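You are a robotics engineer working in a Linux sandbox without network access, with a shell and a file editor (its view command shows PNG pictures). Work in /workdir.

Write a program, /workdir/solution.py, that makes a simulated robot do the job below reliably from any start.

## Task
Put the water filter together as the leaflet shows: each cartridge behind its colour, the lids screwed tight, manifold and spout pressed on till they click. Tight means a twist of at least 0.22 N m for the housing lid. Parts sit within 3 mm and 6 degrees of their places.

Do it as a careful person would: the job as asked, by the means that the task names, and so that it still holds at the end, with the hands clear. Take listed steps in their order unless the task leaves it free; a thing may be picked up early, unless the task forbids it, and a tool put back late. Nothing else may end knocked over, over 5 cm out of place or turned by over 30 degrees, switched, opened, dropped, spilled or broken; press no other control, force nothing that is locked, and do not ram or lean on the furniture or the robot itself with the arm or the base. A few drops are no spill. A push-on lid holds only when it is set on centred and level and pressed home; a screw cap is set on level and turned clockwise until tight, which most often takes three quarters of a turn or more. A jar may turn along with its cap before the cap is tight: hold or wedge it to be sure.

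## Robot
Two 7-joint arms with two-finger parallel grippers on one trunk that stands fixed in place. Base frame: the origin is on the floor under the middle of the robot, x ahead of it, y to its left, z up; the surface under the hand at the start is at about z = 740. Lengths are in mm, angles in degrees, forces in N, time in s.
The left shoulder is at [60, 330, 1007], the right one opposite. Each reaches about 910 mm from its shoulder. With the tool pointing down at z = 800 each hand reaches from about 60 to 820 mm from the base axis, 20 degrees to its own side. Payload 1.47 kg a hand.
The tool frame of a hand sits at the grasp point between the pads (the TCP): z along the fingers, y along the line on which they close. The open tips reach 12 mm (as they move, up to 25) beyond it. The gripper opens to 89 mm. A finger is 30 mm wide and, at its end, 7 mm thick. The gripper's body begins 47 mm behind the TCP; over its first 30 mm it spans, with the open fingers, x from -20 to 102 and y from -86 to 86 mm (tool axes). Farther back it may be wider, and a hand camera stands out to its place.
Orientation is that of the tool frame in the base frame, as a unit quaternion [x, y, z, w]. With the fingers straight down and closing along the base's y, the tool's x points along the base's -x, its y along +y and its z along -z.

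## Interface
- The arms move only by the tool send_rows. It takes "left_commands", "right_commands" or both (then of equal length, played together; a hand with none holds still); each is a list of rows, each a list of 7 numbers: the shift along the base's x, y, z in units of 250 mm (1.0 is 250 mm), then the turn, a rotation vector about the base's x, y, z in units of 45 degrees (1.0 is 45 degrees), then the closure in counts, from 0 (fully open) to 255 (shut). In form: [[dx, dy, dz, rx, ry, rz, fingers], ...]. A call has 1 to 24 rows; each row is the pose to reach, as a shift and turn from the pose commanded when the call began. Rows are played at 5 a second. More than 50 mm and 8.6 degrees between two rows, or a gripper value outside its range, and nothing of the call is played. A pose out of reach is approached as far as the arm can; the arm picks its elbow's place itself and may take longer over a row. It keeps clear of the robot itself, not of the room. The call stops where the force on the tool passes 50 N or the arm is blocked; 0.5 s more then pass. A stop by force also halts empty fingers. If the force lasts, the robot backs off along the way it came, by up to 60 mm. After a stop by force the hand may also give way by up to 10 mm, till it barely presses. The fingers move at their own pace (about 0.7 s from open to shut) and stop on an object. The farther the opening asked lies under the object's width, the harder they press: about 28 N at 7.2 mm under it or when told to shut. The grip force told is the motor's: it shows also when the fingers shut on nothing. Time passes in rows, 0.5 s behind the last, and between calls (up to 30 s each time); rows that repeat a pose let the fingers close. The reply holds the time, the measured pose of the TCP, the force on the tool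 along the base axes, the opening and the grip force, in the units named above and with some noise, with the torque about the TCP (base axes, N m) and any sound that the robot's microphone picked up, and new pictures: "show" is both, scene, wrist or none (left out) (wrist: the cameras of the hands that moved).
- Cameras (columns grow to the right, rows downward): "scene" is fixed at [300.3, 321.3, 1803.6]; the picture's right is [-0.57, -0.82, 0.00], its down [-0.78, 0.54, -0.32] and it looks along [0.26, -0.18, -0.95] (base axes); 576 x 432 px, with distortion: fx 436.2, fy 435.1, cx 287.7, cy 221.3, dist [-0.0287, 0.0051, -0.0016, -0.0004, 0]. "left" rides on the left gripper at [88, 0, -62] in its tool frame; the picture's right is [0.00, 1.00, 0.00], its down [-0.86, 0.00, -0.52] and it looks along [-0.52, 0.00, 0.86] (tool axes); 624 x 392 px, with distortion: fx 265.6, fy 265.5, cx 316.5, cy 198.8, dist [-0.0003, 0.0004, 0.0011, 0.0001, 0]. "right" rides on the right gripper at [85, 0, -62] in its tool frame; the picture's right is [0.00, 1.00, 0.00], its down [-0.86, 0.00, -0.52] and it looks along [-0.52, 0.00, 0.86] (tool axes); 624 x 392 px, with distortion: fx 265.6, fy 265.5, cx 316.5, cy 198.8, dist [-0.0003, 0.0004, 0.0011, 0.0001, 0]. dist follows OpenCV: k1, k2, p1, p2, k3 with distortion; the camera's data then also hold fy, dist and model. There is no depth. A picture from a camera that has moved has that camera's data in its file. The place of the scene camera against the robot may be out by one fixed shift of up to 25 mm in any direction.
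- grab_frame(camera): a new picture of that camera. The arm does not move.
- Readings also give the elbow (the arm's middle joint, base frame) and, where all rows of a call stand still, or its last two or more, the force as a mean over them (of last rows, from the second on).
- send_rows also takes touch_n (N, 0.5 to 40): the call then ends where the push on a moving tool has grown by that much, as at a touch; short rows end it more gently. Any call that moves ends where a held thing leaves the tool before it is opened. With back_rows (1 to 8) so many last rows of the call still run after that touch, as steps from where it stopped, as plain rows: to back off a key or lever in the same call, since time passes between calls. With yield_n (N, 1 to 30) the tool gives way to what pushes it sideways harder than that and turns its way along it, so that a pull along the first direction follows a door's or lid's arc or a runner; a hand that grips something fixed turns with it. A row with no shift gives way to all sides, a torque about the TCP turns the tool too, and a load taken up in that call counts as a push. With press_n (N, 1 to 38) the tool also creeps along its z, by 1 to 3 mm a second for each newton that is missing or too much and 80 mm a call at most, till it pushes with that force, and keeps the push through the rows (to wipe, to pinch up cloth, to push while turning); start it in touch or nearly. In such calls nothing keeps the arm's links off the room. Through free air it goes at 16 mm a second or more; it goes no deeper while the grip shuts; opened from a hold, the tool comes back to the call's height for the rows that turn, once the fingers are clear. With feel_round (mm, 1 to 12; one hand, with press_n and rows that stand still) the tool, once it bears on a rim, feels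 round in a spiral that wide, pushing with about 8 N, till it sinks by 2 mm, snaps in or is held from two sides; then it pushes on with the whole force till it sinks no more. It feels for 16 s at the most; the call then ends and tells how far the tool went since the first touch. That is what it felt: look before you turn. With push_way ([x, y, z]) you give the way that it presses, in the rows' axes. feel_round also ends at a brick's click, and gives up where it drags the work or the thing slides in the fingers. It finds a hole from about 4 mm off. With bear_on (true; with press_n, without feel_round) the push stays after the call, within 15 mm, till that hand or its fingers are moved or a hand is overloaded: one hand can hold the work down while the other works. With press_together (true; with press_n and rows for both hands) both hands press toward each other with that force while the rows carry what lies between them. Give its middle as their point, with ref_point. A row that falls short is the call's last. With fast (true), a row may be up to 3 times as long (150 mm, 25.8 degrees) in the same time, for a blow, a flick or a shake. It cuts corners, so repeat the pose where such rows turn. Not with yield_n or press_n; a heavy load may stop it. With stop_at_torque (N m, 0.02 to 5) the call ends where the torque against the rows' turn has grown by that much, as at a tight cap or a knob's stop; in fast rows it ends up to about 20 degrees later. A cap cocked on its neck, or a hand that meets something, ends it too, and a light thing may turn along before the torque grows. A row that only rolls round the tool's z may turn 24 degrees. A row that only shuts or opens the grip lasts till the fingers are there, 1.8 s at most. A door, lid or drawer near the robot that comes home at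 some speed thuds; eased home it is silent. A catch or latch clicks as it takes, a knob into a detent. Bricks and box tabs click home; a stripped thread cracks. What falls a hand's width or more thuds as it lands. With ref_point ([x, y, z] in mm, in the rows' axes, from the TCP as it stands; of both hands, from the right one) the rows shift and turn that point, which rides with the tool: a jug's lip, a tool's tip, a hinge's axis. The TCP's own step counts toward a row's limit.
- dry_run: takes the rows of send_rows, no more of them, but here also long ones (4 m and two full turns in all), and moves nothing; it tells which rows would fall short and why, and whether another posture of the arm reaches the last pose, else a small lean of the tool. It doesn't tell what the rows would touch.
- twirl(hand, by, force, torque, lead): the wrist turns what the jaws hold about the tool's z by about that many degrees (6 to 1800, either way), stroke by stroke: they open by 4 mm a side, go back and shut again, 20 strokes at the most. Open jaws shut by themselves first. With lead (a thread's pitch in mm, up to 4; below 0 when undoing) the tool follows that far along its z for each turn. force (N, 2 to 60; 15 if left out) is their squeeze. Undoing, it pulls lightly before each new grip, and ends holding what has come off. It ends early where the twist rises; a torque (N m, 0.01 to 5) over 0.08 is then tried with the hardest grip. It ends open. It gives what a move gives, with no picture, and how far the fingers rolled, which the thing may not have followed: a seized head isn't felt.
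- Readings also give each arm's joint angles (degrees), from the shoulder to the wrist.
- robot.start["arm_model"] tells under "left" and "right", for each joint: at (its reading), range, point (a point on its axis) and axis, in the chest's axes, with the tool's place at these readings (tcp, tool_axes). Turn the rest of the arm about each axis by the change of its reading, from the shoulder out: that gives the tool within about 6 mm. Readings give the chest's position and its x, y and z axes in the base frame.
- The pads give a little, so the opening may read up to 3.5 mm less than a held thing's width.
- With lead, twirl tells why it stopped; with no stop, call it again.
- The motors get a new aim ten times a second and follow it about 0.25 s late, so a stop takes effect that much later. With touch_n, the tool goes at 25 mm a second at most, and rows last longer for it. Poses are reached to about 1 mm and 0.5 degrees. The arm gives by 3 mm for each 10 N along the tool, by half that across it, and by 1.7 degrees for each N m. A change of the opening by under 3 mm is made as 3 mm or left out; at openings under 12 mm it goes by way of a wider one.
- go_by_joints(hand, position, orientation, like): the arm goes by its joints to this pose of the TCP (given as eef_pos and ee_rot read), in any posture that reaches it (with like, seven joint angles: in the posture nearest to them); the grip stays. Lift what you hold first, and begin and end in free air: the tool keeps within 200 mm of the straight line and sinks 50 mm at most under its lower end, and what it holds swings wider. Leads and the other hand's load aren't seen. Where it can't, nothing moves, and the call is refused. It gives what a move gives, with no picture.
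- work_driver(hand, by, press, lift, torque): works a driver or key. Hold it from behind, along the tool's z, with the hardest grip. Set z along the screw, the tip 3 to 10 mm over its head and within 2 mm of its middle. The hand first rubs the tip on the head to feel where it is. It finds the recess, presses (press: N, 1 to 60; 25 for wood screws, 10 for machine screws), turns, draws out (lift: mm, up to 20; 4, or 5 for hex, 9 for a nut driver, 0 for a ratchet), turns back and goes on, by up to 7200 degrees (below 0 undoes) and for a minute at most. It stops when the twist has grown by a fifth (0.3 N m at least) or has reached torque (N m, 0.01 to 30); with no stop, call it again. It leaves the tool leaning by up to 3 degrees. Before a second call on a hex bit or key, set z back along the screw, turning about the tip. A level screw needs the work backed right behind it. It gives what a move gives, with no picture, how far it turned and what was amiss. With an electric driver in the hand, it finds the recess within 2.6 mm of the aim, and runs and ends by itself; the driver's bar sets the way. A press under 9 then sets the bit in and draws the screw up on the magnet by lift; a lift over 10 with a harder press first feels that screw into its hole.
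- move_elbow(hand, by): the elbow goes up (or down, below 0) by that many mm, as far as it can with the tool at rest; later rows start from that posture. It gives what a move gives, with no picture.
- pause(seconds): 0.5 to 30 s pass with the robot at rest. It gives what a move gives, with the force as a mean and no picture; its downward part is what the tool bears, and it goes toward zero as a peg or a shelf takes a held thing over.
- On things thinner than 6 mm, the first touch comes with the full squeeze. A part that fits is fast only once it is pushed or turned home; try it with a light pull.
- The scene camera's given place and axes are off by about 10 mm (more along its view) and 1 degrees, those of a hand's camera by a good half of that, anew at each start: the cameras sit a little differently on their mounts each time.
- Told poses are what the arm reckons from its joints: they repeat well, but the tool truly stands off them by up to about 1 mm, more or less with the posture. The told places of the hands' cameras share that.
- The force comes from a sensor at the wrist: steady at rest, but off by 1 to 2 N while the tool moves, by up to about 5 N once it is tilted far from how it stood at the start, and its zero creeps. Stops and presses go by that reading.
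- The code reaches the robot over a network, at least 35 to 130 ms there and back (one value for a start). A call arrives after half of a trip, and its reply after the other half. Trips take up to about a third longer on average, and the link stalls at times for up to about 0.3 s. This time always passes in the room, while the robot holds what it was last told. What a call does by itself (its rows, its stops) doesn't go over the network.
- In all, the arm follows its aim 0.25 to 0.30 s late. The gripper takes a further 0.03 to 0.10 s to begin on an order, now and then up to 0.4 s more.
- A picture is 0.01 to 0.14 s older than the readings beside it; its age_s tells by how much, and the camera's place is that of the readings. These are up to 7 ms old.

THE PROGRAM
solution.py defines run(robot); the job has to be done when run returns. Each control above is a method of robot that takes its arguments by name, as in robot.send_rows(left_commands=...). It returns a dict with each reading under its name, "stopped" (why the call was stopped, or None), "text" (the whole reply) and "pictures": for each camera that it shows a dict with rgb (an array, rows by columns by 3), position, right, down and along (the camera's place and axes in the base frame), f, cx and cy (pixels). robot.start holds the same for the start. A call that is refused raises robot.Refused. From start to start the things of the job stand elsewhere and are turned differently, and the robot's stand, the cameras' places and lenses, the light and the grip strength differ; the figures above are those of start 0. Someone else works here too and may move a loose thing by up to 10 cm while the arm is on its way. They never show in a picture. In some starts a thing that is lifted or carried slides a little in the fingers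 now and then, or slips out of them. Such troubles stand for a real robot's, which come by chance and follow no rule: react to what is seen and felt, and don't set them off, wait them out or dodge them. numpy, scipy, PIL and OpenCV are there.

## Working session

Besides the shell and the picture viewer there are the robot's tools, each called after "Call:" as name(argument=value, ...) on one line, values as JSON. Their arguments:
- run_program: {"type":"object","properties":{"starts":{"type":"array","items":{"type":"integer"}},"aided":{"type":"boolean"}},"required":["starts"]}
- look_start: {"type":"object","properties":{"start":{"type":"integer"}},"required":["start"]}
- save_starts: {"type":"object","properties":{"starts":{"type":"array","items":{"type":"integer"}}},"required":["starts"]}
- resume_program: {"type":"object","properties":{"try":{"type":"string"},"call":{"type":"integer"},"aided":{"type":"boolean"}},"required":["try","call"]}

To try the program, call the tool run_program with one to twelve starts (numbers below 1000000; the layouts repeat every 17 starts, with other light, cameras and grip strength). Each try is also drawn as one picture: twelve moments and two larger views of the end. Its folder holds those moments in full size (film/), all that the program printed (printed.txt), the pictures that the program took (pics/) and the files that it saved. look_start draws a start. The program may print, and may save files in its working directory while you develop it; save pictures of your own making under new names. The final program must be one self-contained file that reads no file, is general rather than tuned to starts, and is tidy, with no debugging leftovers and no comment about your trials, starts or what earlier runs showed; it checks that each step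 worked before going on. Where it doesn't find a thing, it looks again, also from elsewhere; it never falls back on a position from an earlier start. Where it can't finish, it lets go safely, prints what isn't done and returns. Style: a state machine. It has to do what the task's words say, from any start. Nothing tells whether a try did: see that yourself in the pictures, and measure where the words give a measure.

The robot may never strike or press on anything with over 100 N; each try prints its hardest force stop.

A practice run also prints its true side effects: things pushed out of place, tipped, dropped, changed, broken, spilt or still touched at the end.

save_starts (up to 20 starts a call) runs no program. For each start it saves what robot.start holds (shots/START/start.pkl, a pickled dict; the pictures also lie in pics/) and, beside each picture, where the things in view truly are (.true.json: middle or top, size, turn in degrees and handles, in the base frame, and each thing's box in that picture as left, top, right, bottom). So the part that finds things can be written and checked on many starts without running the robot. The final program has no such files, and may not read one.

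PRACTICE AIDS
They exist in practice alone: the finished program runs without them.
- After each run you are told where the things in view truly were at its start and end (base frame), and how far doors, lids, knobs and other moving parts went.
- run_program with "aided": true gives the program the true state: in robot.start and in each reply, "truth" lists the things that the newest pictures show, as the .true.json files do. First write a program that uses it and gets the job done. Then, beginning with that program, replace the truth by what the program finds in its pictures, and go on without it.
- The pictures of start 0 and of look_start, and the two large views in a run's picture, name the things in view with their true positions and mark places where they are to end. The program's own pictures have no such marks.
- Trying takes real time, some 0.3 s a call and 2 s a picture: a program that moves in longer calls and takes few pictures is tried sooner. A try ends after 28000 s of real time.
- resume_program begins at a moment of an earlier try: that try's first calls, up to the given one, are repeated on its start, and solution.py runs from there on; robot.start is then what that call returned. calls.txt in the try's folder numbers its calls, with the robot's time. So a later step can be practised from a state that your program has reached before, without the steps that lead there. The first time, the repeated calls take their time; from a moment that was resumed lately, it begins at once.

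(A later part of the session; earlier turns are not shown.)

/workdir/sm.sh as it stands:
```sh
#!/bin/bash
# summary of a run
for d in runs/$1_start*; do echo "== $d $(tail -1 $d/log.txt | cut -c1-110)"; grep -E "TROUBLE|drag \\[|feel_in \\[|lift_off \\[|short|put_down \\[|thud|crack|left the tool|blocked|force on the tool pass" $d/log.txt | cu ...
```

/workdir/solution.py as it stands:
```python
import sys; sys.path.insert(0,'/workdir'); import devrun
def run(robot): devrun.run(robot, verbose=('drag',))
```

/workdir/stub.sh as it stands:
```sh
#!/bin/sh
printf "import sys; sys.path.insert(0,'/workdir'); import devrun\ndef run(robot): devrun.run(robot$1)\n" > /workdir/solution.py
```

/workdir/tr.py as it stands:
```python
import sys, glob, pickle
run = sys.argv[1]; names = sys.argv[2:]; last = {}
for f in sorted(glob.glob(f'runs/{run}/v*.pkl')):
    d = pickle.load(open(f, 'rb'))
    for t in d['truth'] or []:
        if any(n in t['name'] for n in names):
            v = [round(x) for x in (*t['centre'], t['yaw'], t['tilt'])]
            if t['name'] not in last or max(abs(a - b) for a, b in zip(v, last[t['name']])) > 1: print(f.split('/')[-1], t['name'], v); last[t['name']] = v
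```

Call:
run_program(starts=[46,47,48,49,50,51,52,53,54,55,56,57], aided=true)

```text
start 46: the program ran to its end; ended at 924 s after 452 calls; force stops 0; side effects: none; picture: runs/060_start46/film.png
truly, at the start (base frame, mm): water filter base middle [561.0, 95.0, 817.0], turned -90.0 degrees; sediment cartridge middle [630.0, 441.0, 796.0], turned -7.0 degrees; sealing ring middle [730.0, 393.0, 742.0], turned 75.0 degrees; carbon cartridge middle [616.0, 312.0, 796.0], turned -92.0 degrees; sealing ring middle [428.0, 201.0, 742.0], turned -173.0 degrees; mineral cartridge middle [766.0, 473.0, 790.0], turned -174.0 degrees; sealing ring middle [456.0, 393.0, 753.0], turned -74.0 degrees; housing lid middle [526.0, -127.0, 772.0], turned -108.0 degrees; housing lid middle [521.0, -224.0, 772.0], turned 94.0 degrees; housing lid middle [520.0, -304.0, 772.0], turned 94.0 degrees; pipe manifold middle [592.0, -216.0, 767.0], turned -90.0 degrees; swivel spout middle [667.0, -211.0, 795.0], turned -179.0 degrees; cartridge tray middle [560.0, 397.0, 748.0], turned -92.0 degrees; filter lid tray middle [577.0, -216.0, 758.0], turned -90.0 degrees
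truly, at the end (base frame, mm): water filter base middle [560.0, 95.0, 817.0], turned -89.0 degrees; sediment cartridge middle [567.0, 200.0, 820.0], turned -34.0 degrees; sealing ring middle [570.0, 31.0, 837.0], turned 27.0 degrees; carbon cartridge middle [568.0, 115.0, 820.0], turned -111.0 degrees; sealing ring middle [568.0, 201.0, 837.0], turned 179.0 degrees; mineral cartridge middle [569.0, 29.0, 820.0], turned 141.0 degrees; sealing ring middle [570.0, 115.0, 837.0], turned -156.0 degrees; housing lid middle [568.0, 200.0, 866.0], turned 95.0 degrees; housing lid middle [570.0, 30.0, 866.0], turned -86.0 degrees; housing lid middle [569.0, 115.0, 866.0], turned -47.0 degrees; pipe manifold middle [569.0, 85.0, 902.0], turned -89.0 degrees; swivel spout middle [537.0, -31.0, 959.0], turned -89.0 degrees; cartridge tray middle [559.0, 397.0, 748.0], turned -92.0 degrees

start 47: the program ran to its end; ended at 977 s after 478 calls; force stops 0; side effects: none; picture: runs/060_start47/film.png
truly, at the start (base frame, mm): water filter base middle [591.0, 56.0, 817.0], turned -87.0 degrees; sediment cartridge middle [679.0, 361.0, 796.0], turned -93.0 degrees; sealing ring middle [606.0, 533.0, 742.0], turned -12.0 degrees; carbon cartridge middle [695.0, 277.0, 796.0], turned -90.0 degrees; sealing ring middle [804.0, 370.0, 742.0], turned 51.0 degrees; mineral cartridge middle [691.0, 471.0, 796.0], turned -98.0 degrees; sealing ring middle [712.0, 52.0, 742.0], turned 103.0 degrees; housing lid middle [533.0, -184.0, 772.0], turned -84.0 degrees; housing lid middle [542.0, -266.0, 772.0], turned -84.0 degrees; housing lid middle [550.0, -349.0, 772.0], turned -84.0 degrees; pipe manifold middle [631.0, -257.0, 767.0], turned -84.0 degrees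; swivel spout middle [705.0, -246.0, 795.0], turned -174.0 degrees; cartridge tray middle [635.0, 360.0, 748.0], turned -90.0 degrees
truly, at the end (base frame, mm): water filter base middle [589.0, 56.0, 817.0], turned -88.0 degrees; sediment cartridge middle [595.0, 160.0, 820.0], turned -118.0 degrees; sealing ring middle [594.0, 163.0, 837.0], turned -57.0 degrees; carbon cartridge middle [598.0, 76.0, 820.0], turned -116.0 degrees; sealing ring middle [601.0, -8.0, 837.0], turned -132.0 degrees; mineral cartridge middle [600.0, -9.0, 820.0], turned -136.0 degrees; sealing ring middle [597.0, 75.0, 837.0], turned 59.0 degrees; housing lid middle [594.0, 161.0, 866.0], turned 58.0 degrees; housing lid middle [601.0, -9.0, 866.0], turned 120.0 degrees; housing lid middle [597.0, 76.0, 866.0], turned 121.0 degrees; pipe manifold middle [599.0, 46.0, 902.0], turned -88.0 degrees; swivel spout middle [570.0, -70.0, 959.0], turned -88.0 degrees

start 48: the program ran to its end; ended at 890 s after 445 calls; force stops 0; side effects: none; picture: runs/060_start48/film.png
truly, at the start (base frame, mm): water filter base middle [526.0, 10.0, 817.0], turned -88.0 degrees; sediment cartridge middle [577.0, 308.0, 796.0], turned 31.0 degrees; sealing ring middle [390.0, 373.0, 754.0], turned 84.0 degrees; carbon cartridge middle [595.0, 227.0, 796.0], turned -90.0 degrees; sealing ring middle [469.0, 356.0, 755.0], turned -157.0 degrees; mineral cartridge middle [526.0, 527.0, 790.0], turned -96.0 degrees; sealing ring middle [390.0, 134.0, 742.0], turned 137.0 degrees; housing lid middle [450.0, -222.0, 772.0], turned -95.0 degrees; housing lid middle [443.0, -305.0, 772.0], turned -95.0 degrees; housing lid middle [450.0, -392.0, 772.0], turned 81.0 degrees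; pipe manifold middle [533.0, -312.0, 767.0], turned -95.0 degrees; swivel spout middle [608.0, -314.0, 795.0], turned 176.0 degrees; filter lid tray middle [518.0, -311.0, 758.0], turned -95.0 degrees; cartridge tray middle [535.0, 310.0, 748.0], turned -90.0 degrees
truly, at the end (base frame, mm): water filter base middle [525.0, 10.0, 817.0], turned -89.0 degrees; sediment cartridge middle [533.0, 115.0, 820.0], turned 12.0 degrees; sealing ring middle [534.0, 30.0, 837.0], turned -104.0 degrees; carbon cartridge middle [534.0, 31.0, 820.0], turned -118.0 degrees; sealing ring middle [535.0, -56.0, 837.0], turned 107.0 degrees; mineral cartridge middle [534.0, -56.0, 820.0], turned -154.0 degrees; housing lid middle [535.0, -55.0, 866.0], turned 86.0 degrees; housing lid middle [533.0, 115.0, 866.0], turned 120.0 degrees; housing lid middle [534.0, 30.0, 866.0], turned -53.0 degrees; pipe manifold middle [534.0, 0.0, 902.0], turned -89.0 degrees; swivel spout middle [503.0, -116.0, 959.0], turned -89.0 degrees; filter lid tray middle [517.0, -311.0, 758.0], turned -95.0 degrees; cartridge tray middle [535.0, 310.0, 748.0], turned -90.0 degrees

start 49: the program ran to its end; ended at 941 s after 456 calls; force stops 0; side effects: none; picture: runs/060_start49/film.png
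truly, at the start (base frame, mm): water filter base middle [561.0, 197.0, 817.0], turned -93.0 degrees; sediment cartridge middle [627.0, 541.0, 796.0], turned -81.0 degrees; sealing ring middle [513.0, 658.0, 753.0], turned 134.0 degrees; carbon cartridge middle [629.0, 443.0, 796.0], turned 92.0 degrees; sealing ring middle [499.0, 500.0, 755.0], turned 13.0 degrees; mineral cartridge middle [645.0, 593.0, 796.0], turned -90.0 degrees; sealing ring middle [432.0, 353.0, 742.0], turned 158.0 degrees; housing lid middle [536.0, -13.0, 772.0], turned 121.0 degrees; housing lid middle [510.0, -110.0, 772.0], turned -90.0 degrees; housing lid middle [534.0, -198.0, 772.0], turned 127.0 degrees; pipe manifold middle [600.0, -110.0, 767.0], turned -90.0 degrees; swivel spout middle [675.0, -106.0, 795.0], turned -180.0 degrees; filter lid tray middle [585.0, -110.0, 758.0], turned -90.0 degrees; cartridge tray middle [585.0, 510.0, 748.0], turned -90.0 degrees
truly, at the end (base frame, mm): water filter base middle [559.0, 197.0, 817.0], turned -94.0 degrees; sediment cartridge middle [575.0, 303.0, 820.0], turned -114.0 degrees; sealing ring middle [564.0, 131.0, 837.0], turned 61.0 degrees; carbon cartridge middle [568.0, 217.0, 820.0], turned 67.0 degrees; sealing ring middle [570.0, 217.0, 837.0], turned -56.0 degrees; mineral cartridge middle [564.0, 131.0, 820.0], turned -145.0 degrees; sealing ring middle [574.0, 301.0, 837.0], turned 154.0 degrees; housing lid middle [575.0, 302.0, 866.0], turned -51.0 degrees; housing lid middle [569.0, 217.0, 866.0], turned 116.0 degrees; housing lid middle [564.0, 132.0, 866.0], turned -46.0 degrees; pipe manifold middle [567.0, 187.0, 902.0], turned -94.0 degrees; swivel spout middle [527.0, 74.0, 959.0], turned -93.0 degrees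; cartridge tray middle [585.0, 510.0, 748.0], turned -90.0 degrees

start 50: the program ran to its end; ended at 968 s after 473 calls; force stops 0; side effects: none; picture: runs/060_start50/film.png
truly, at the start (base frame, mm): water filter base middle [497.0, 112.0, 817.0], turned -90.0 degrees; sediment cartridge middle [595.0, 410.0, 796.0], turned -90.0 degrees; sealing ring middle [490.0, 570.0, 751.0], turned -61.0 degrees; carbon cartridge middle [614.0, 305.0, 796.0], turned 123.0 degrees; sealing ring middle [444.0, 413.0, 754.0], turned -129.0 degrees; mineral cartridge middle [614.0, 461.0, 796.0], turned -96.0 degrees; sealing ring middle [623.0, 180.0, 742.0], turned 117.0 degrees; housing lid middle [455.0, -105.0, 772.0], turned -92.0 degrees; housing lid middle [453.0, -188.0, 772.0], turned -92.0 degrees; housing lid middle [451.0, -271.0, 772.0], turned -92.0 degrees; pipe manifold middle [543.0, -191.0, 767.0], turned -92.0 degrees; swivel spout middle [618.0, -189.0, 795.0], turned 179.0 degrees; filter lid tray middle [528.0, -190.0, 758.0], turned -92.0 degrees; cartridge tray middle [535.0, 410.0, 748.0], turned -90.0 degrees
truly, at the end (base frame, mm): water filter base middle [497.0, 112.0, 817.0], turned -90.0 degrees; sealing ring middle [505.0, 46.0, 837.0], turned -131.0 degrees; carbon cartridge middle [505.0, 133.0, 820.0], turned 104.0 degrees; sealing ring middle [505.0, 132.0, 837.0], turned -167.0 degrees; mineral cartridge middle [505.0, 46.0, 820.0], turned -131.0 degrees; sealing ring middle [506.0, 217.0, 837.0], turned 98.0 degrees; housing lid middle [505.0, 47.0, 866.0], turned 82.0 degrees; housing lid middle [506.0, 132.0, 866.0], turned 131.0 degrees; housing lid middle [506.0, 217.0, 866.0], turned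 121.0 degrees; pipe manifold middle [506.0, 102.0, 902.0], turned -90.0 degrees; swivel spout middle [472.0, -14.0, 959.0], turned -89.0 degrees; cartridge tray middle [535.0, 410.0, 748.0], turned -90.0 degrees

start 51: the program ran to its end; ended at 1052 s after 481 calls; force stops 0; side effects: none; picture: runs/060_start51/film.png
truly, at the start (base frame, mm): water filter base middle [575.0, 155.0, 817.0], turned -92.0 degrees; sediment cartridge middle [714.0, 459.0, 796.0], turned 179.0 degrees; sealing ring middle [535.0, 516.0, 753.0], turned -47.0 degrees; carbon cartridge middle [695.0, 377.0, 796.0], turned -90.0 degrees; sealing ring middle [491.0, 352.0, 754.0], turned 102.0 degrees; mineral cartridge middle [698.0, 625.0, 790.0], turned -11.0 degrees; sealing ring middle [600.0, 359.0, 753.0], turned -48.0 degrees; housing lid middle [560.0, -77.0, 772.0], turned -90.0 degrees; housing lid middle [560.0, -160.0, 772.0], turned -90.0 degrees; housing lid middle [560.0, -243.0, 772.0], turned -90.0 degrees; pipe manifold middle [650.0, -160.0, 767.0], turned -90.0 degrees; swivel spout middle [725.0, -156.0, 795.0], turned -180.0 degrees; filter lid tray middle [635.0, -160.0, 758.0], turned -90.0 degrees
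truly, at the end (base frame, mm): water filter base middle [570.0, 156.0, 817.0], turned -92.0 degrees; sediment cartridge middle [583.0, 259.0, 820.0], turned 156.0 degrees; sealing ring middle [579.0, 176.0, 837.0], turned -117.0 degrees; carbon cartridge middle [580.0, 176.0, 820.0], turned -122.0 degrees; sealing ring middle [583.0, 262.0, 837.0], turned 91.0 degrees; mineral cartridge middle [577.0, 91.0, 820.0], turned -61.0 degrees; sealing ring middle [577.0, 89.0, 837.0], turned 150.0 degrees; housing lid middle [583.0, 260.0, 866.0], turned 60.0 degrees; housing lid middle [580.0, 176.0, 866.0], turned 35.0 degrees; housing lid middle [576.0, 91.0, 866.0], turned 111.0 degrees; pipe manifold middle [622.0, -53.0, 764.0], turned -114.0 degrees; swivel spout middle [725.0, -156.0, 795.0], turned -180.0 degrees; cartridge tray middle [635.0, 460.0, 748.0], turned -90.0 degrees

start 52: the program ran to its end; ended at 964 s after 486 calls; force stops 0; side effects: none; picture: runs/060_start52/film.png
truly, at the start (base frame, mm): water filter base middle [570.0, -1.0, 817.0], turned -82.0 degrees; sediment cartridge middle [645.0, 310.0, 796.0], turned -90.0 degrees; sealing ring middle [442.0, 142.0, 742.0], turned 10.0 degrees; carbon cartridge middle [645.0, 227.0, 796.0], turned -90.0 degrees; sealing ring middle [714.0, 402.0, 758.0], turned -147.0 degrees; mineral cartridge middle [645.0, 393.0, 796.0], turned -90.0 degrees; sealing ring middle [617.0, 479.0, 742.0], turned 15.0 degrees; housing lid middle [483.0, -229.0, 772.0], turned -88.0 degrees; housing lid middle [486.0, -312.0, 772.0], turned -88.0 degrees; housing lid middle [489.0, -395.0, 772.0], turned -88.0 degrees; pipe manifold middle [576.0, -308.0, 767.0], turned -88.0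 degrees; swivel spout middle [650.0, -302.0, 795.0], turned -178.0 degrees; cartridge tray middle [585.0, 310.0, 748.0], turned -90.0 degrees; filter lid tray middle [561.0, -309.0, 758.0], turned -88.0 degrees
truly, at the end (base frame, mm): water filter base middle [569.0, -1.0, 817.0], turned -82.0 degrees; sediment cartridge middle [562.0, 105.0, 820.0], turned -109.0 degrees; sealing ring middle [563.0, 103.0, 837.0], turned 11.0 degrees; carbon cartridge middle [574.0, 21.0, 820.0], turned -110.0 degrees; sealing ring middle [587.0, -65.0, 837.0], turned 166.0 degrees; mineral cartridge middle [587.0, -63.0, 820.0], turned -122.0 degrees; sealing ring middle [575.0, 19.0, 837.0], turned -12.0 degrees; housing lid middle [575.0, 20.0, 866.0], turned 99.0 degrees; housing lid middle [562.0, 104.0, 866.0], turned 129.0 degrees; housing lid middle [587.0, -64.0, 866.0], turned 119.0 degrees; pipe manifold middle [579.0, -10.0, 902.0], turned -82.0 degrees; swivel spout middle [562.0, -129.0, 959.0], turned -82.0 degrees; filter lid tray middle [561.0, -309.0, 758.0], turned -88.0 degrees

start 53: the program ran to its end; ended at 932 s after 467 calls; force stops 0; side effects: none; picture: runs/060_start53/film.png
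truly, at the start (base frame, mm): water filter base middle [499.0, 55.0, 817.0], turned -91.0 degrees; sediment cartridge middle [595.0, 360.0, 796.0], turned -90.0 degrees; sealing ring middle [660.0, 496.0, 753.0], turned -169.0 degrees; carbon cartridge middle [605.0, 295.0, 796.0], turned 25.0 degrees; sealing ring middle [393.0, 414.0, 755.0], turned -104.0 degrees; mineral cartridge middle [595.0, 443.0, 796.0], turned -90.0 degrees; sealing ring middle [630.0, 213.0, 753.0], turned 170.0 degrees; housing lid middle [460.0, -177.0, 772.0], turned -90.0 degrees; housing lid middle [460.0, -260.0, 772.0], turned -90.0 degrees; housing lid middle [474.0, -354.0, 772.0], turned 149.0 degrees; pipe manifold middle [550.0, -260.0, 767.0], turned -90.0 degrees; swivel spout middle [625.0, -256.0, 795.0], turned -180.0 degrees; filter lid tray middle [535.0, -260.0, 758.0], turned -90.0 degrees; cartridge tray middle [535.0, 360.0, 748.0], turned -90.0 degrees
truly, at the end (base frame, mm): water filter base middle [499.0, 54.0, 817.0], turned -91.0 degrees; sealing ring middle [507.0, -11.0, 837.0], turned 37.0 degrees; carbon cartridge middle [507.0, 75.0, 820.0], turned -13.0 degrees; mineral cartridge middle [506.0, -11.0, 820.0], turned -141.0 degrees; sealing ring middle [509.0, 75.0, 837.0], turned 82.0 degrees; housing lid middle [506.0, -11.0, 866.0], turned 88.0 degrees; housing lid middle [510.0, 159.0, 866.0], turned 129.0 degrees; housing lid middle [508.0, 74.0, 866.0], turned 8.0 degrees; pipe manifold middle [508.0, 44.0, 902.0], turned -91.0 degrees; swivel spout middle [472.0, -70.0, 959.0], turned -91.0 degrees; cartridge tray middle [535.0, 360.0, 748.0], turned -90.0 degrees

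start 54: the program ran to its end; ended at 1023 s after 500 calls; force stops 0; side effects: none; picture: runs/060_start54/film.png
truly, at the start (base frame, mm): water filter base middle [572.0, 160.0, 817.0], turned -94.0 degrees; sediment cartridge middle [632.0, 481.0, 796.0], turned -70.0 degrees; sealing ring middle [636.0, 635.0, 742.0], turned 162.0 degrees; carbon cartridge middle [628.0, 365.0, 796.0], turned 31.0 degrees; sealing ring middle [763.0, 517.0, 742.0], turned -45.0 degrees; mineral cartridge middle [645.0, 543.0, 796.0], turned -90.0 degrees; sealing ring middle [501.0, 584.0, 758.0], turned -178.0 degrees; housing lid middle [489.0, -89.0, 772.0], turned 84.0 degrees; housing lid middle [507.0, -166.0, 772.0], turned -89.0 degrees; housing lid middle [509.0, -249.0, 772.0], turned -89.0 degrees; pipe manifold middle [597.0, -164.0, 767.0], turned -89.0 degrees; swivel spout middle [672.0, -159.0, 795.0], turned -179.0 degrees; filter lid tray middle [582.0, -164.0, 758.0], turned -89.0 degrees; cartridge tray middle [585.0, 460.0, 748.0], turned -90.0 degrees
truly, at the end (base frame, mm): water filter base middle [569.0, 160.0, 817.0], turned -96.0 degrees; sediment cartridge middle [588.0, 263.0, 820.0], turned -98.0 degrees; sealing ring middle [588.0, 264.0, 837.0], turned 123.0 degrees; carbon cartridge middle [580.0, 178.0, 820.0], turned 6.0 degrees; sealing ring middle [571.0, 94.0, 837.0], turned 130.0 degrees; mineral cartridge middle [572.0, 95.0, 820.0], turned -149.0 degrees; sealing ring middle [580.0, 179.0, 837.0], turned 7.0 degrees; housing lid middle [588.0, 264.0, 866.0], turned -140.0 degrees; housing lid middle [579.0, 179.0, 866.0], turned 55.0 degrees; housing lid middle [571.0, 95.0, 866.0], turned 111.0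 degrees; pipe manifold middle [577.0, 149.0, 902.0], turned -96.0 degrees; swivel spout middle [532.0, 38.0, 959.0], turned -96.0 degrees; cartridge tray middle [585.0, 460.0, 748.0], turned -90.0 degrees

start 55: the program ran to its end; ended at 905 s after 443 calls; force stops 0; side effects: none; picture: runs/060_start55/film.png
truly, at the start (base frame, mm): water filter base middle [574.0, 50.0, 817.0], turned -97.0 degrees; sediment cartridge middle [629.0, 342.0, 796.0], turned -115.0 degrees; sealing ring middle [544.0, 525.0, 742.0], turned -15.0 degrees; carbon cartridge middle [642.0, 247.0, 796.0], turned 162.0 degrees; sealing ring middle [429.0, 348.0, 757.0], turned -29.0 degrees; mineral cartridge middle [630.0, 438.0, 796.0], turned -91.0 degrees; sealing ring middle [734.0, 340.0, 742.0], turned 173.0 degrees; housing lid middle [506.0, -179.0, 772.0], turned -91.0 degrees; housing lid middle [504.0, -262.0, 772.0], turned -91.0 degrees; housing lid middle [503.0, -345.0, 772.0], turned -91.0 degrees; pipe manifold middle [594.0, -264.0, 767.0], turned -91.0 degrees; swivel spout middle [669.0, -262.0, 795.0], turned 179.0 degrees; cartridge tray middle [568.0, 357.0, 748.0], turned -91.0 degrees; filter lid tray middle [579.0, -263.0, 758.0], turned -91.0 degrees
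truly, at the end (base frame, mm): water filter base middle [571.0, 50.0, 817.0], turned -98.0 degrees; sediment cartridge middle [595.0, 152.0, 820.0], turned -133.0 degrees; sealing ring middle [595.0, 152.0, 837.0], turned -92.0 degrees; carbon cartridge middle [583.0, 68.0, 820.0], turned 136.0 degrees; sealing ring middle [571.0, -15.0, 837.0], turned -115.0 degrees; mineral cartridge middle [571.0, -15.0, 820.0], turned -138.0 degrees; sealing ring middle [584.0, 70.0, 837.0], turned 20.0 degrees; housing lid middle [595.0, 153.0, 866.0], turned 52.0 degrees; housing lid middle [571.0, -15.0, 866.0], turned 108.0 degrees; housing lid middle [583.0, 69.0, 866.0], turned 122.0 degrees; pipe manifold middle [579.0, 39.0, 902.0], turned -98.0 degrees; swivel spout middle [530.0, -70.0, 959.0], turned -98.0 degrees; cartridge tray middle [568.0, 357.0, 748.0], turned -91.0 degrees

start 56: the program ran to its end; ended at 1014 s after 516 calls; force stops 0; side effects: none; picture: runs/060_start56/film.png
truly, at the start (base frame, mm): water filter base middle [557.0, 190.0, 817.0], turned -88.0 degrees; sediment cartridge middle [649.0, 499.0, 796.0], turned -135.0 degrees; sealing ring middle [574.0, 603.0, 753.0], turned 101.0 degrees; carbon cartridge middle [645.0, 427.0, 796.0], turned -90.0 degrees; sealing ring middle [433.0, 354.0, 751.0], turned 50.0 degrees; mineral cartridge middle [645.0, 593.0, 796.0], turned -90.0 degrees; sealing ring middle [519.0, 692.0, 742.0], turned -172.0 degrees; housing lid middle [511.0, -8.0, 772.0], turned -20.0 degrees; housing lid middle [510.0, -110.0, 772.0], turned -90.0 degrees; housing lid middle [495.0, -212.0, 772.0], turned 2.0 degrees; pipe manifold middle [600.0, -110.0, 767.0], turned -90.0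 degrees; swivel spout middle [675.0, -106.0, 795.0], turned -180.0 degrees; cartridge tray middle [585.0, 510.0, 748.0], turned -90.0 degrees; filter lid tray middle [585.0, -110.0, 758.0], turned -90.0 degrees; water filter leaflet middle [859.0, 191.0, 873.0], turned -89.0 degrees
truly, at the end (base frame, mm): water filter base middle [557.0, 191.0, 817.0], turned -88.0 degrees; sediment cartridge middle [564.0, 296.0, 820.0], turned -154.0 degrees; sealing ring middle [569.0, 126.0, 837.0], turned 30.0 degrees; carbon cartridge middle [566.0, 211.0, 820.0], turned -118.0 degrees; sealing ring middle [565.0, 296.0, 837.0], turned 34.0 degrees; sealing ring middle [566.0, 210.0, 837.0], turned 125.0 degrees; housing lid middle [563.0, 296.0, 866.0], turned 134.0 degrees; housing lid middle [566.0, 211.0, 866.0], turned 114.0 degrees; housing lid middle [568.0, 126.0, 866.0], turned -166.0 degrees; pipe manifold middle [566.0, 181.0, 902.0], turned -88.0 degrees; swivel spout middle [537.0, 65.0, 959.0], turned -88.0 degrees; cartridge tray middle [585.0, 510.0, 748.0], turned -90.0 degrees

start 57: the program ran to its end; ended at 1052 s after 512 calls; force stops 0; side effects: none; picture: runs/060_start57/film.png
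truly, at the start (base frame, mm): water filter base middle [452.0, 198.0, 817.0], turned -91.0 degrees; sediment cartridge middle [545.0, 510.0, 796.0], turned -90.0 degrees; sealing ring middle [472.0, 658.0, 753.0], turned 77.0 degrees; carbon cartridge middle [563.0, 410.0, 796.0], turned 134.0 degrees; sealing ring middle [340.0, 274.0, 742.0], turned 12.0 degrees; mineral cartridge middle [545.0, 593.0, 796.0], turned -90.0 degrees; sealing ring middle [487.0, 420.0, 748.0], turned 75.0 degrees; housing lid middle [437.0, -30.0, 772.0], turned -115.0 degrees; housing lid middle [410.0, -110.0, 772.0], turned -90.0 degrees; housing lid middle [410.0, -193.0, 772.0], turned -90.0 degrees; pipe manifold middle [500.0, -110.0, 767.0], turned -90.0 degrees; swivel spout middle [575.0, -106.0, 795.0], turned -180.0 degrees; filter lid tray middle [485.0, -110.0, 758.0], turned -90.0 degrees; cartridge tray middle [485.0, 510.0, 748.0], turned -90.0 degrees; water filter leaflet middle [769.0, 227.0, 873.0], turned -91.0 degrees
truly, at the end (base frame, mm): water filter base middle [453.0, 198.0, 817.0], turned -91.0 degrees; sediment cartridge middle [464.0, 303.0, 820.0], turned -121.0 degrees; sealing ring middle [462.0, 217.0, 837.0], turned 16.0 degrees; carbon cartridge middle [463.0, 217.0, 820.0], turned 104.0 degrees; sealing ring middle [460.0, 134.0, 837.0], turned -9.0 degrees; mineral cartridge middle [460.0, 132.0, 820.0], turned -145.0 degrees; sealing ring middle [465.0, 302.0, 837.0], turned 1.0 degrees; housing lid middle [464.0, 303.0, 866.0], turned 65.0 degrees; housing lid middle [460.0, 133.0, 866.0], turned 84.0 degrees; housing lid middle [462.0, 218.0, 866.0], turned 123.0 degrees; pipe manifold middle [461.0, 188.0, 902.0], turned -92.0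 degrees; swivel spout middle [425.0, 73.0, 959.0], turned -91.0 degrees; cartridge tray middle [485.0, 510.0, 748.0], turned -90.0 degrees
```

```bash
cd /workdir; ./sm.sh 060 | cut -c1-170; sed -n '/find \[manifold/,$p' runs/060_start51/log.txt | cut -c1-200 | head -70; python tr.py 060_start51 manifold | uniq -f1
```

```text
== runs/060_start46    > The water filter is put together.
#436 898s feel_in [spout]
== runs/060_start47    > The water filter is put together.
   TROUBLE it is not where it was seen left [690.8  39.  781.9] 20.5
   TROUBLE it is not where it was seen left [707.5  52.5 915.6] 89.0
   TROUBLE something came up with it right [ 710.2 -279.9  850. ] 31.7
== runs/060_start48    > The water filter is put together.
#432 867s feel_in [spout]
== runs/060_start49    > The water filter is put together.
== runs/060_start50    > The water filter is put together.
#454 932s feel_in [spout]
== runs/060_start51    > Not done: manifold, spout
   #372 send_rows stopped: stopped in row 14 (right hand): the held thing left the tool; the commanded pose is now the measured on
   TROUBLE it slipped out of the fingers right [551.4  54.1 942.8] 0.0
   TROUBLE it is nowhere to be seen left [ 575.   100.2 1069.9] 88.4
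   TROUBLE it is nowhere to be seen left [ 550.7  100.4 1069.7] 88.4
   TROUBLE it is nowhere to be seen left [ 600.   100.  1069.9] 88.4
   TROUBLE it is nowhere to be seen left [ 575.2  100.1 1070. ] 88.4
== runs/060_start52    > The water filter is put together.
   TROUBLE the fingers did not close on it left [729.4 396.3 786. ] 0.0
== runs/060_start53    > The water filter is put together.
== runs/060_start54    > The water filter is put together.
   TROUBLE the fingers did not close on it left [508.8 605.8 782.5] 0.0
   TROUBLE it is not where it was seen left [758.5 493.5 781.7] 88.7
   TROUBLE it is not where it was seen left [740.  510.  915.5] 88.7
#485 997s feel_in [spout]
== runs/060_start55    > The water filter is put together.
== runs/060_start56    > The water filter is put together.
#372 724s lift_off [lid on housing 3]
#433 890s lift_off [manifold]
#443 902s lift_off [manifold]
#453 914s lift_off [manifold]
#502 990s feel_in [spout]
== runs/060_start57    > The water filter is put together.
   TROUBLE it is not where it was seen left [346.3 251.2 782.2] 88.8
   TROUBLE it is not where it was seen left [340.1 274.1 915.6] 88.8
#499 1014s feel_in [spout]
#354 760s find [manifold]
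   right [ 650.4 -160.6  746. ] err [ 0.4 -0.6  0. ] tilt 0.0/0
#358 767s pick [manifold]
   tool [ 650.4 -163.3  777.1] lean [ 8. -0.  0.] twist 106 opening 24.1 held [-2.7  0.  31.4]
#371 787s align [manifold]
   #372 send_rows stopped: stopped in row 14 (right hand): the held thing left the tool; the commanded pose is now the measured one 
   TROUBLE it slipped out of the fingers right [551.4  54.1 942.8] 0.0
   > manifold: it slipped out of the fingers
#372 790s recover [manifold]
#374 794s seek [manifold]
   loose []
#383 815s find [manifold]
   left [ 650.4 -160.6  746. ] err [  28.4 -107.6    3. ] tilt 0.0/178
#383 815s sweep [manifold]
   TROUBLE it is nowhere to be seen left [ 575.   100.2 1069.9] 88.4
   > manifold: it is nowhere to be seen
#408 871s recover [manifold]
#410 882s find [manifold]
   left [ 650.4 -160.6  746. ] err [  28.4 -107.6    3. ] tilt 0.0/178
#410 882s sweep [manifold]
   TROUBLE it is nowhere to be seen left [ 550.7  100.4 1069.7] 88.4
   > manifold: it is nowhere to be seen
#432 928s recover [manifold]
#434 938s find [manifold]
   left [ 650.4 -160.6  746. ] err [  28.4 -107.6    3. ] tilt 0.0/178
#434 938s sweep [manifold]
   TROUBLE it is nowhere to be seen left [ 600.   100.  1069.9] 88.4
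   > manifold: it is nowhere to be seen
#456 984s recover [manifold]
#458 994s find [manifold]
   left [ 650.4 -160.6  746. ] err [  28.4 -107.6    3. ] tilt 0.0/178
#458 994s sweep [manifold]
   TROUBLE it is nowhere to be seen left [ 575.2  100.1 1070. ] 88.4
   > manifold: it is nowhere to be seen
#480 1040s finish [manifold]
   > Not done: manifold, spout
v0003_survey_white.pkl pipe manifold [650, -160, 767, -90, 0]
v0377_seek_manifold.pkl pipe manifold [622, -53, 764, -114, 178]
```

```bash
cd /workdir && sed -n '/find \[lid on housing 3/,/find \[spout/p' runs/060_start56/log.txt | cut -c1-200; grep -B4 -A8 "did not close" runs/060_start5[24]/log.txt | cut -c21-200; grep -B4 -A8 "came up" runs/060_start47/log.txt | cut -c1-200 | head -14
```

```text
#343 676s find [lid on housing 3]
   right [ 495.2 -211.9  746. ] err [0.2 0.1 0.5] tilt 0.0/0
#348 687s pick [lid on housing 3]
   tool [ 495.2 -211.8  775.2] lean [ 0. -0.  0.] twist 30 opening 55.2 held [ 2.3  0.  32.2]
#361 706s align [lid on housing 3]
   hold [ 2.3  0.  32.2] d [0. 0. 0.] [0. 0. 0.] before err [-0.3  0.5 -0.3] tilt 0.2/1 after err [-0.3  0.5 -0.3] tilt 0.2/1 0.72
#369 719s set_on [lid on housing 3]
   foot [ 0.4 -0.3  2.2]
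#372 724s lift_off [lid on housing 3]
#373 726s align [lid on housing 3]
   hold [ 2.3  0.  32.2] d [0. 0. 0.] [0. 0. 0.] before err [-0.3 -0.3  0.8] tilt 0.2/1 after err [-0.3 -0.3  0.8] tilt 0.2/1 0.88
#377 732s set_on [lid on housing 3]
   foot [ 0.1 -0.8  0.3]
#380 736s screw [lid on housing 3]
#382 739s check [lid on housing 3]
   q 0.89 off [ 0.2 -0.6  8. ] err [-0.4  0.3  0.5] tilt 0.2/0 high 190
#386 744s regrip [lid on housing 3]
#395 757s screw [lid on housing 3]
   #396 twirl stopped: the twist at the wrist rose to the torque asked for 901.0
#398 820s check [lid on housing 3]
   q 0.78 off [ 0.6 -0.5  0.5] err [-0.3 -0.2  1. ] tilt 0.3/0 high 7
#402 828s find [manifold]
   left [ 599.8 -110.8  746. ] err [ 0.  -0.8 -0. ] tilt 0.5/0
#411 851s pick [manifold]
   tool [ 600.1 -110.7  775.3] lean [-0.1  0.5  0. ] twist 130 opening 23.6 held [-0.1  0.  29.2]
#423 874s align [manifold]
   hold [-0.9 -0.1 27.7] d [-0.9 -0.1 -1.5] [0. 0. 0.] before err [ 0.4 -1.2  0.1] tilt 0.2/0 after err [ 0.5 -0.3  1.6] tilt 0.2/0 0.84
#431 887s set_on [manifold]
   foot [-0.2 -1.   8.6]
#433 890s lift_off [manifold]
#434 892s align [manifold]
   hold [-0.9 -0.1 27.7] d [0. 0. 0.] [0. 0. 0.] before err [0.5 0.2 1.3] tilt 0.1/0 after err [0.5 0.2 1.3] tilt 0.1/0 0.81
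#441 899s set_on [manifold]
   foot [-0.1 -1.1  9.4]
#443 902s lift_off [manifold]
#444 904s align [manifold]
   hold [-0.9 -0.1 27.7] d [0. 0. 0.] [0. 0. 0.] before err [-0.5 -0.3  1. ] tilt 0.3/0 after err [-0.5 -0.3  1. ] tilt 0.3/0 0.86
#451 911s set_on [manifold]
   foot [ 1.1 -0.4  9.7]
#453 914s lift_off [manifold]
#454 916s align [manifold]
   hold [-0.9 -0.1 27.7] d [0. 0. 0.] [0. 0. 0.] before err [0.4 0.4 1. ] tilt 0.2/0 after err [0.4 0.4 1. ] tilt 0.2/0 0.79
#461 924s set_on [manifold]
   foot [-1.2 -0.6  0.9]
#464 928s press [manifold]
   #466 heard snap ([-3.5, -1.5, 10.8], [0.4, -0.2, 0.1])
#469 934s check [manifold]
   q 0.68 off [ 1.1 -0.4  1.8] err [ 0.7 -0.8  1.8] tilt 1.0/0 high 100
#473 940s find [spout]
.txt-   q 0.82 off [ 0.9 -1.   0.3] err [0.5 1.1 0.8] tilt 0.6/0 high 204
.txt-#224 367s find [sealing ring on housing 3]
.txt-   left [714.3 402.8 757.3] err [ 0.3  0.8 -0.7] tilt 19.7/20
.txt-#228 377s pick [sealing ring on housing 3]
.txt:   TROUBLE the fingers did not close on it left [729.4 396.3 786. ] 0.0
.txt:   > sealing ring on housing 3: the fingers did not close on it
.txt-#244 398s recover [sealing ring on housing 3]
.txt-#246 402s find [sealing ring on housing 3]
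.txt-   left [716.9 400.8 758.5] err [-0.1  0.8  0.5] tilt 0.0/0
.txt-#250 409s pick [sealing ring on housing 3]
.txt-   tool [699.9 417.8 780.4] lean [ 0. -0.  0.] twist 37 opening 8.8 held [ -0.2 -23.5  22.5]
.txt-#268 434s align [sealing ring on housing 3]
.txt-   hold [ -0.5 -23.5  22.3] d [-0.3 -0.  -0.2] [ 0.3 -1.2 -0.2] before err [0.1 1.2 0. ] tilt 0.0/0 after err [0.4 1.4 0.2] tilt 1.2/0 0.91
.txt-   hold [ -0.5 -23.5  22.3] d [-0.  0. -0.] [-0.1  0.2 -0. ] before err [ 1.1  0.4 -0.2] tilt 0.1/1 after err [ 1.1  0.4 -0.2] tilt 0.3/1 0.83

.txt-   q 0.59 off [ 0.9 -0.1 -0.3] err [ 0.3 -0.6  0.2] tilt 1.5/0 high 356
.txt-#178 288s find [sealing ring on housing 2]
.txt-   left [502.3 583.  758.4] err [ 1.3 -1.   0.4] tilt 3.6/3
.txt-#182 298s pick [sealing ring on housing 2]
.txt:   TROUBLE the fingers did not close on it left [508.8 605.8 782.5] 0.0
.txt:   > sealing ring on housing 2: the fingers did not close on it
.txt-#197 318s recover [sealing ring on housing 2]
.txt-#199 322s find [sealing ring on housing 2]
.txt-   left [501.9 600.6 754.6] err [ 0.9 -0.4 -1.4] tilt 27.7/28
.txt-#203 329s pick [sealing ring on housing 2]
.txt-   tool [501.9 589.8 785.8] lean [-27.7  -0.    0. ] twist 150 opening 9.1 held [ -0.2 -23.5  22.7]
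.txt-#218 350s align [sealing ring on housing 2]
.txt-   hold [ -1.  -23.8  22. ] d [-0.9 -0.3 -0.7] [ 1.1 -0.9 -0.8] before err [ 0.9 -1.2 -1.5] tilt 27.8/28 after err [ 0.1 -0.7 -1. ] tilt 26.8/28 0.89
.txt-   hold [ -1.  -24.   21.9] d [ 0.1 -0.3 -0. ] [-0.2 -0.2  0.1] before err [ 1.5 -0.4 -0.3] tilt 0.2/1 after err [ 1.5 -0.7 -0.2] tilt 0.2/1 0.76
   q 0.74 off [ 1.9 -0.2  0.7] err [ 0.6 -0.5  0.7] tilt 2.5/0 high 90
#415 870s find [spout]
   right [ 707.7 -278.4  746.1] err [-0.1  0.5  0.4] tilt 0.4/1
#419 878s pick [spout]
   TROUBLE something came up with it right [ 710.2 -279.9  850. ] 31.7
   > spout: something came up with it
#434 902s recover [spout]
#436 905s find [spout]
   right [ 709.3 -280.1  746. ] err [-0.2 -2.   0.1] tilt 0.7/1
#441 918s pick [spout]
   tool [ 710.  -279.7  816.3] lean [-0.5  0.6  0. ] twist 267 opening 9.9 held [-0.4  0.  71.7]
#454 939s align [spout]
#461 949s set_on [spout]
   foot [0.2 0.  0.3]
```

```bash
cd /workdir && grep -h "left the tool" runs/0[4-6]*/log.txt -A1 | grep -v "^--" | cut -c1-120 | head -40; ./stub.sh ", skip=(0,1,2,3,4,5), drop=(9,), stop=lambda j: j.now=='seek'"
```

```text
   #386 send_rows stopped: stopped in row 11 (right hand): the held thing left the tool; the commanded pose is now the m
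   TROUBLE it slipped out of the fingers right [ 545.3 -143.6  908.4] 0.0
   #389 send_rows stopped: stopped in row 6 (right hand): the held thing left the tool; the commanded pose is now the me
   TROUBLE it slipped out of the fingers right [ 612.7 -144.5  837.3] 0.0
   #736 send_rows stopped: stopped in row 15 (right hand): the held thing left the tool; the commanded pose is now the m
   TROUBLE it slipped out of the fingers right [ 585.5 -133.3  818.5] 0.0
   #333 send_rows stopped: stopped in row 1 (right hand): the held thing left the tool; the commanded pose is now the me
   TROUBLE it slipped out of the fingers right [403.3 -71.6 844.5] 0.0
   #78 send_rows stopped: stopped in row 3 (left hand): the held thing left the tool; the commanded pose is now the meas
   TROUBLE it slipped out of the fingers left [599.6 350.6 960.2] 0.0
   #230 send_rows stopped: stopped in row 5 (left hand): the held thing left the tool; the commanded pose is now the mea
   TROUBLE it slipped out of the fingers left [621.1 385.8 813.7] 0.0
   #393 send_rows stopped: stopped in row 5 (right hand): the held thing left the tool; the commanded pose is now the me
   TROUBLE it slipped out of the fingers right [ 467.1 -154.7  894.3] 0.0
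   #372 send_rows stopped: stopped in row 14 (right hand): the held thing left the tool; the commanded pose is now the m
   TROUBLE it slipped out of the fingers right [551.4  54.1 942.8] 0.0
```

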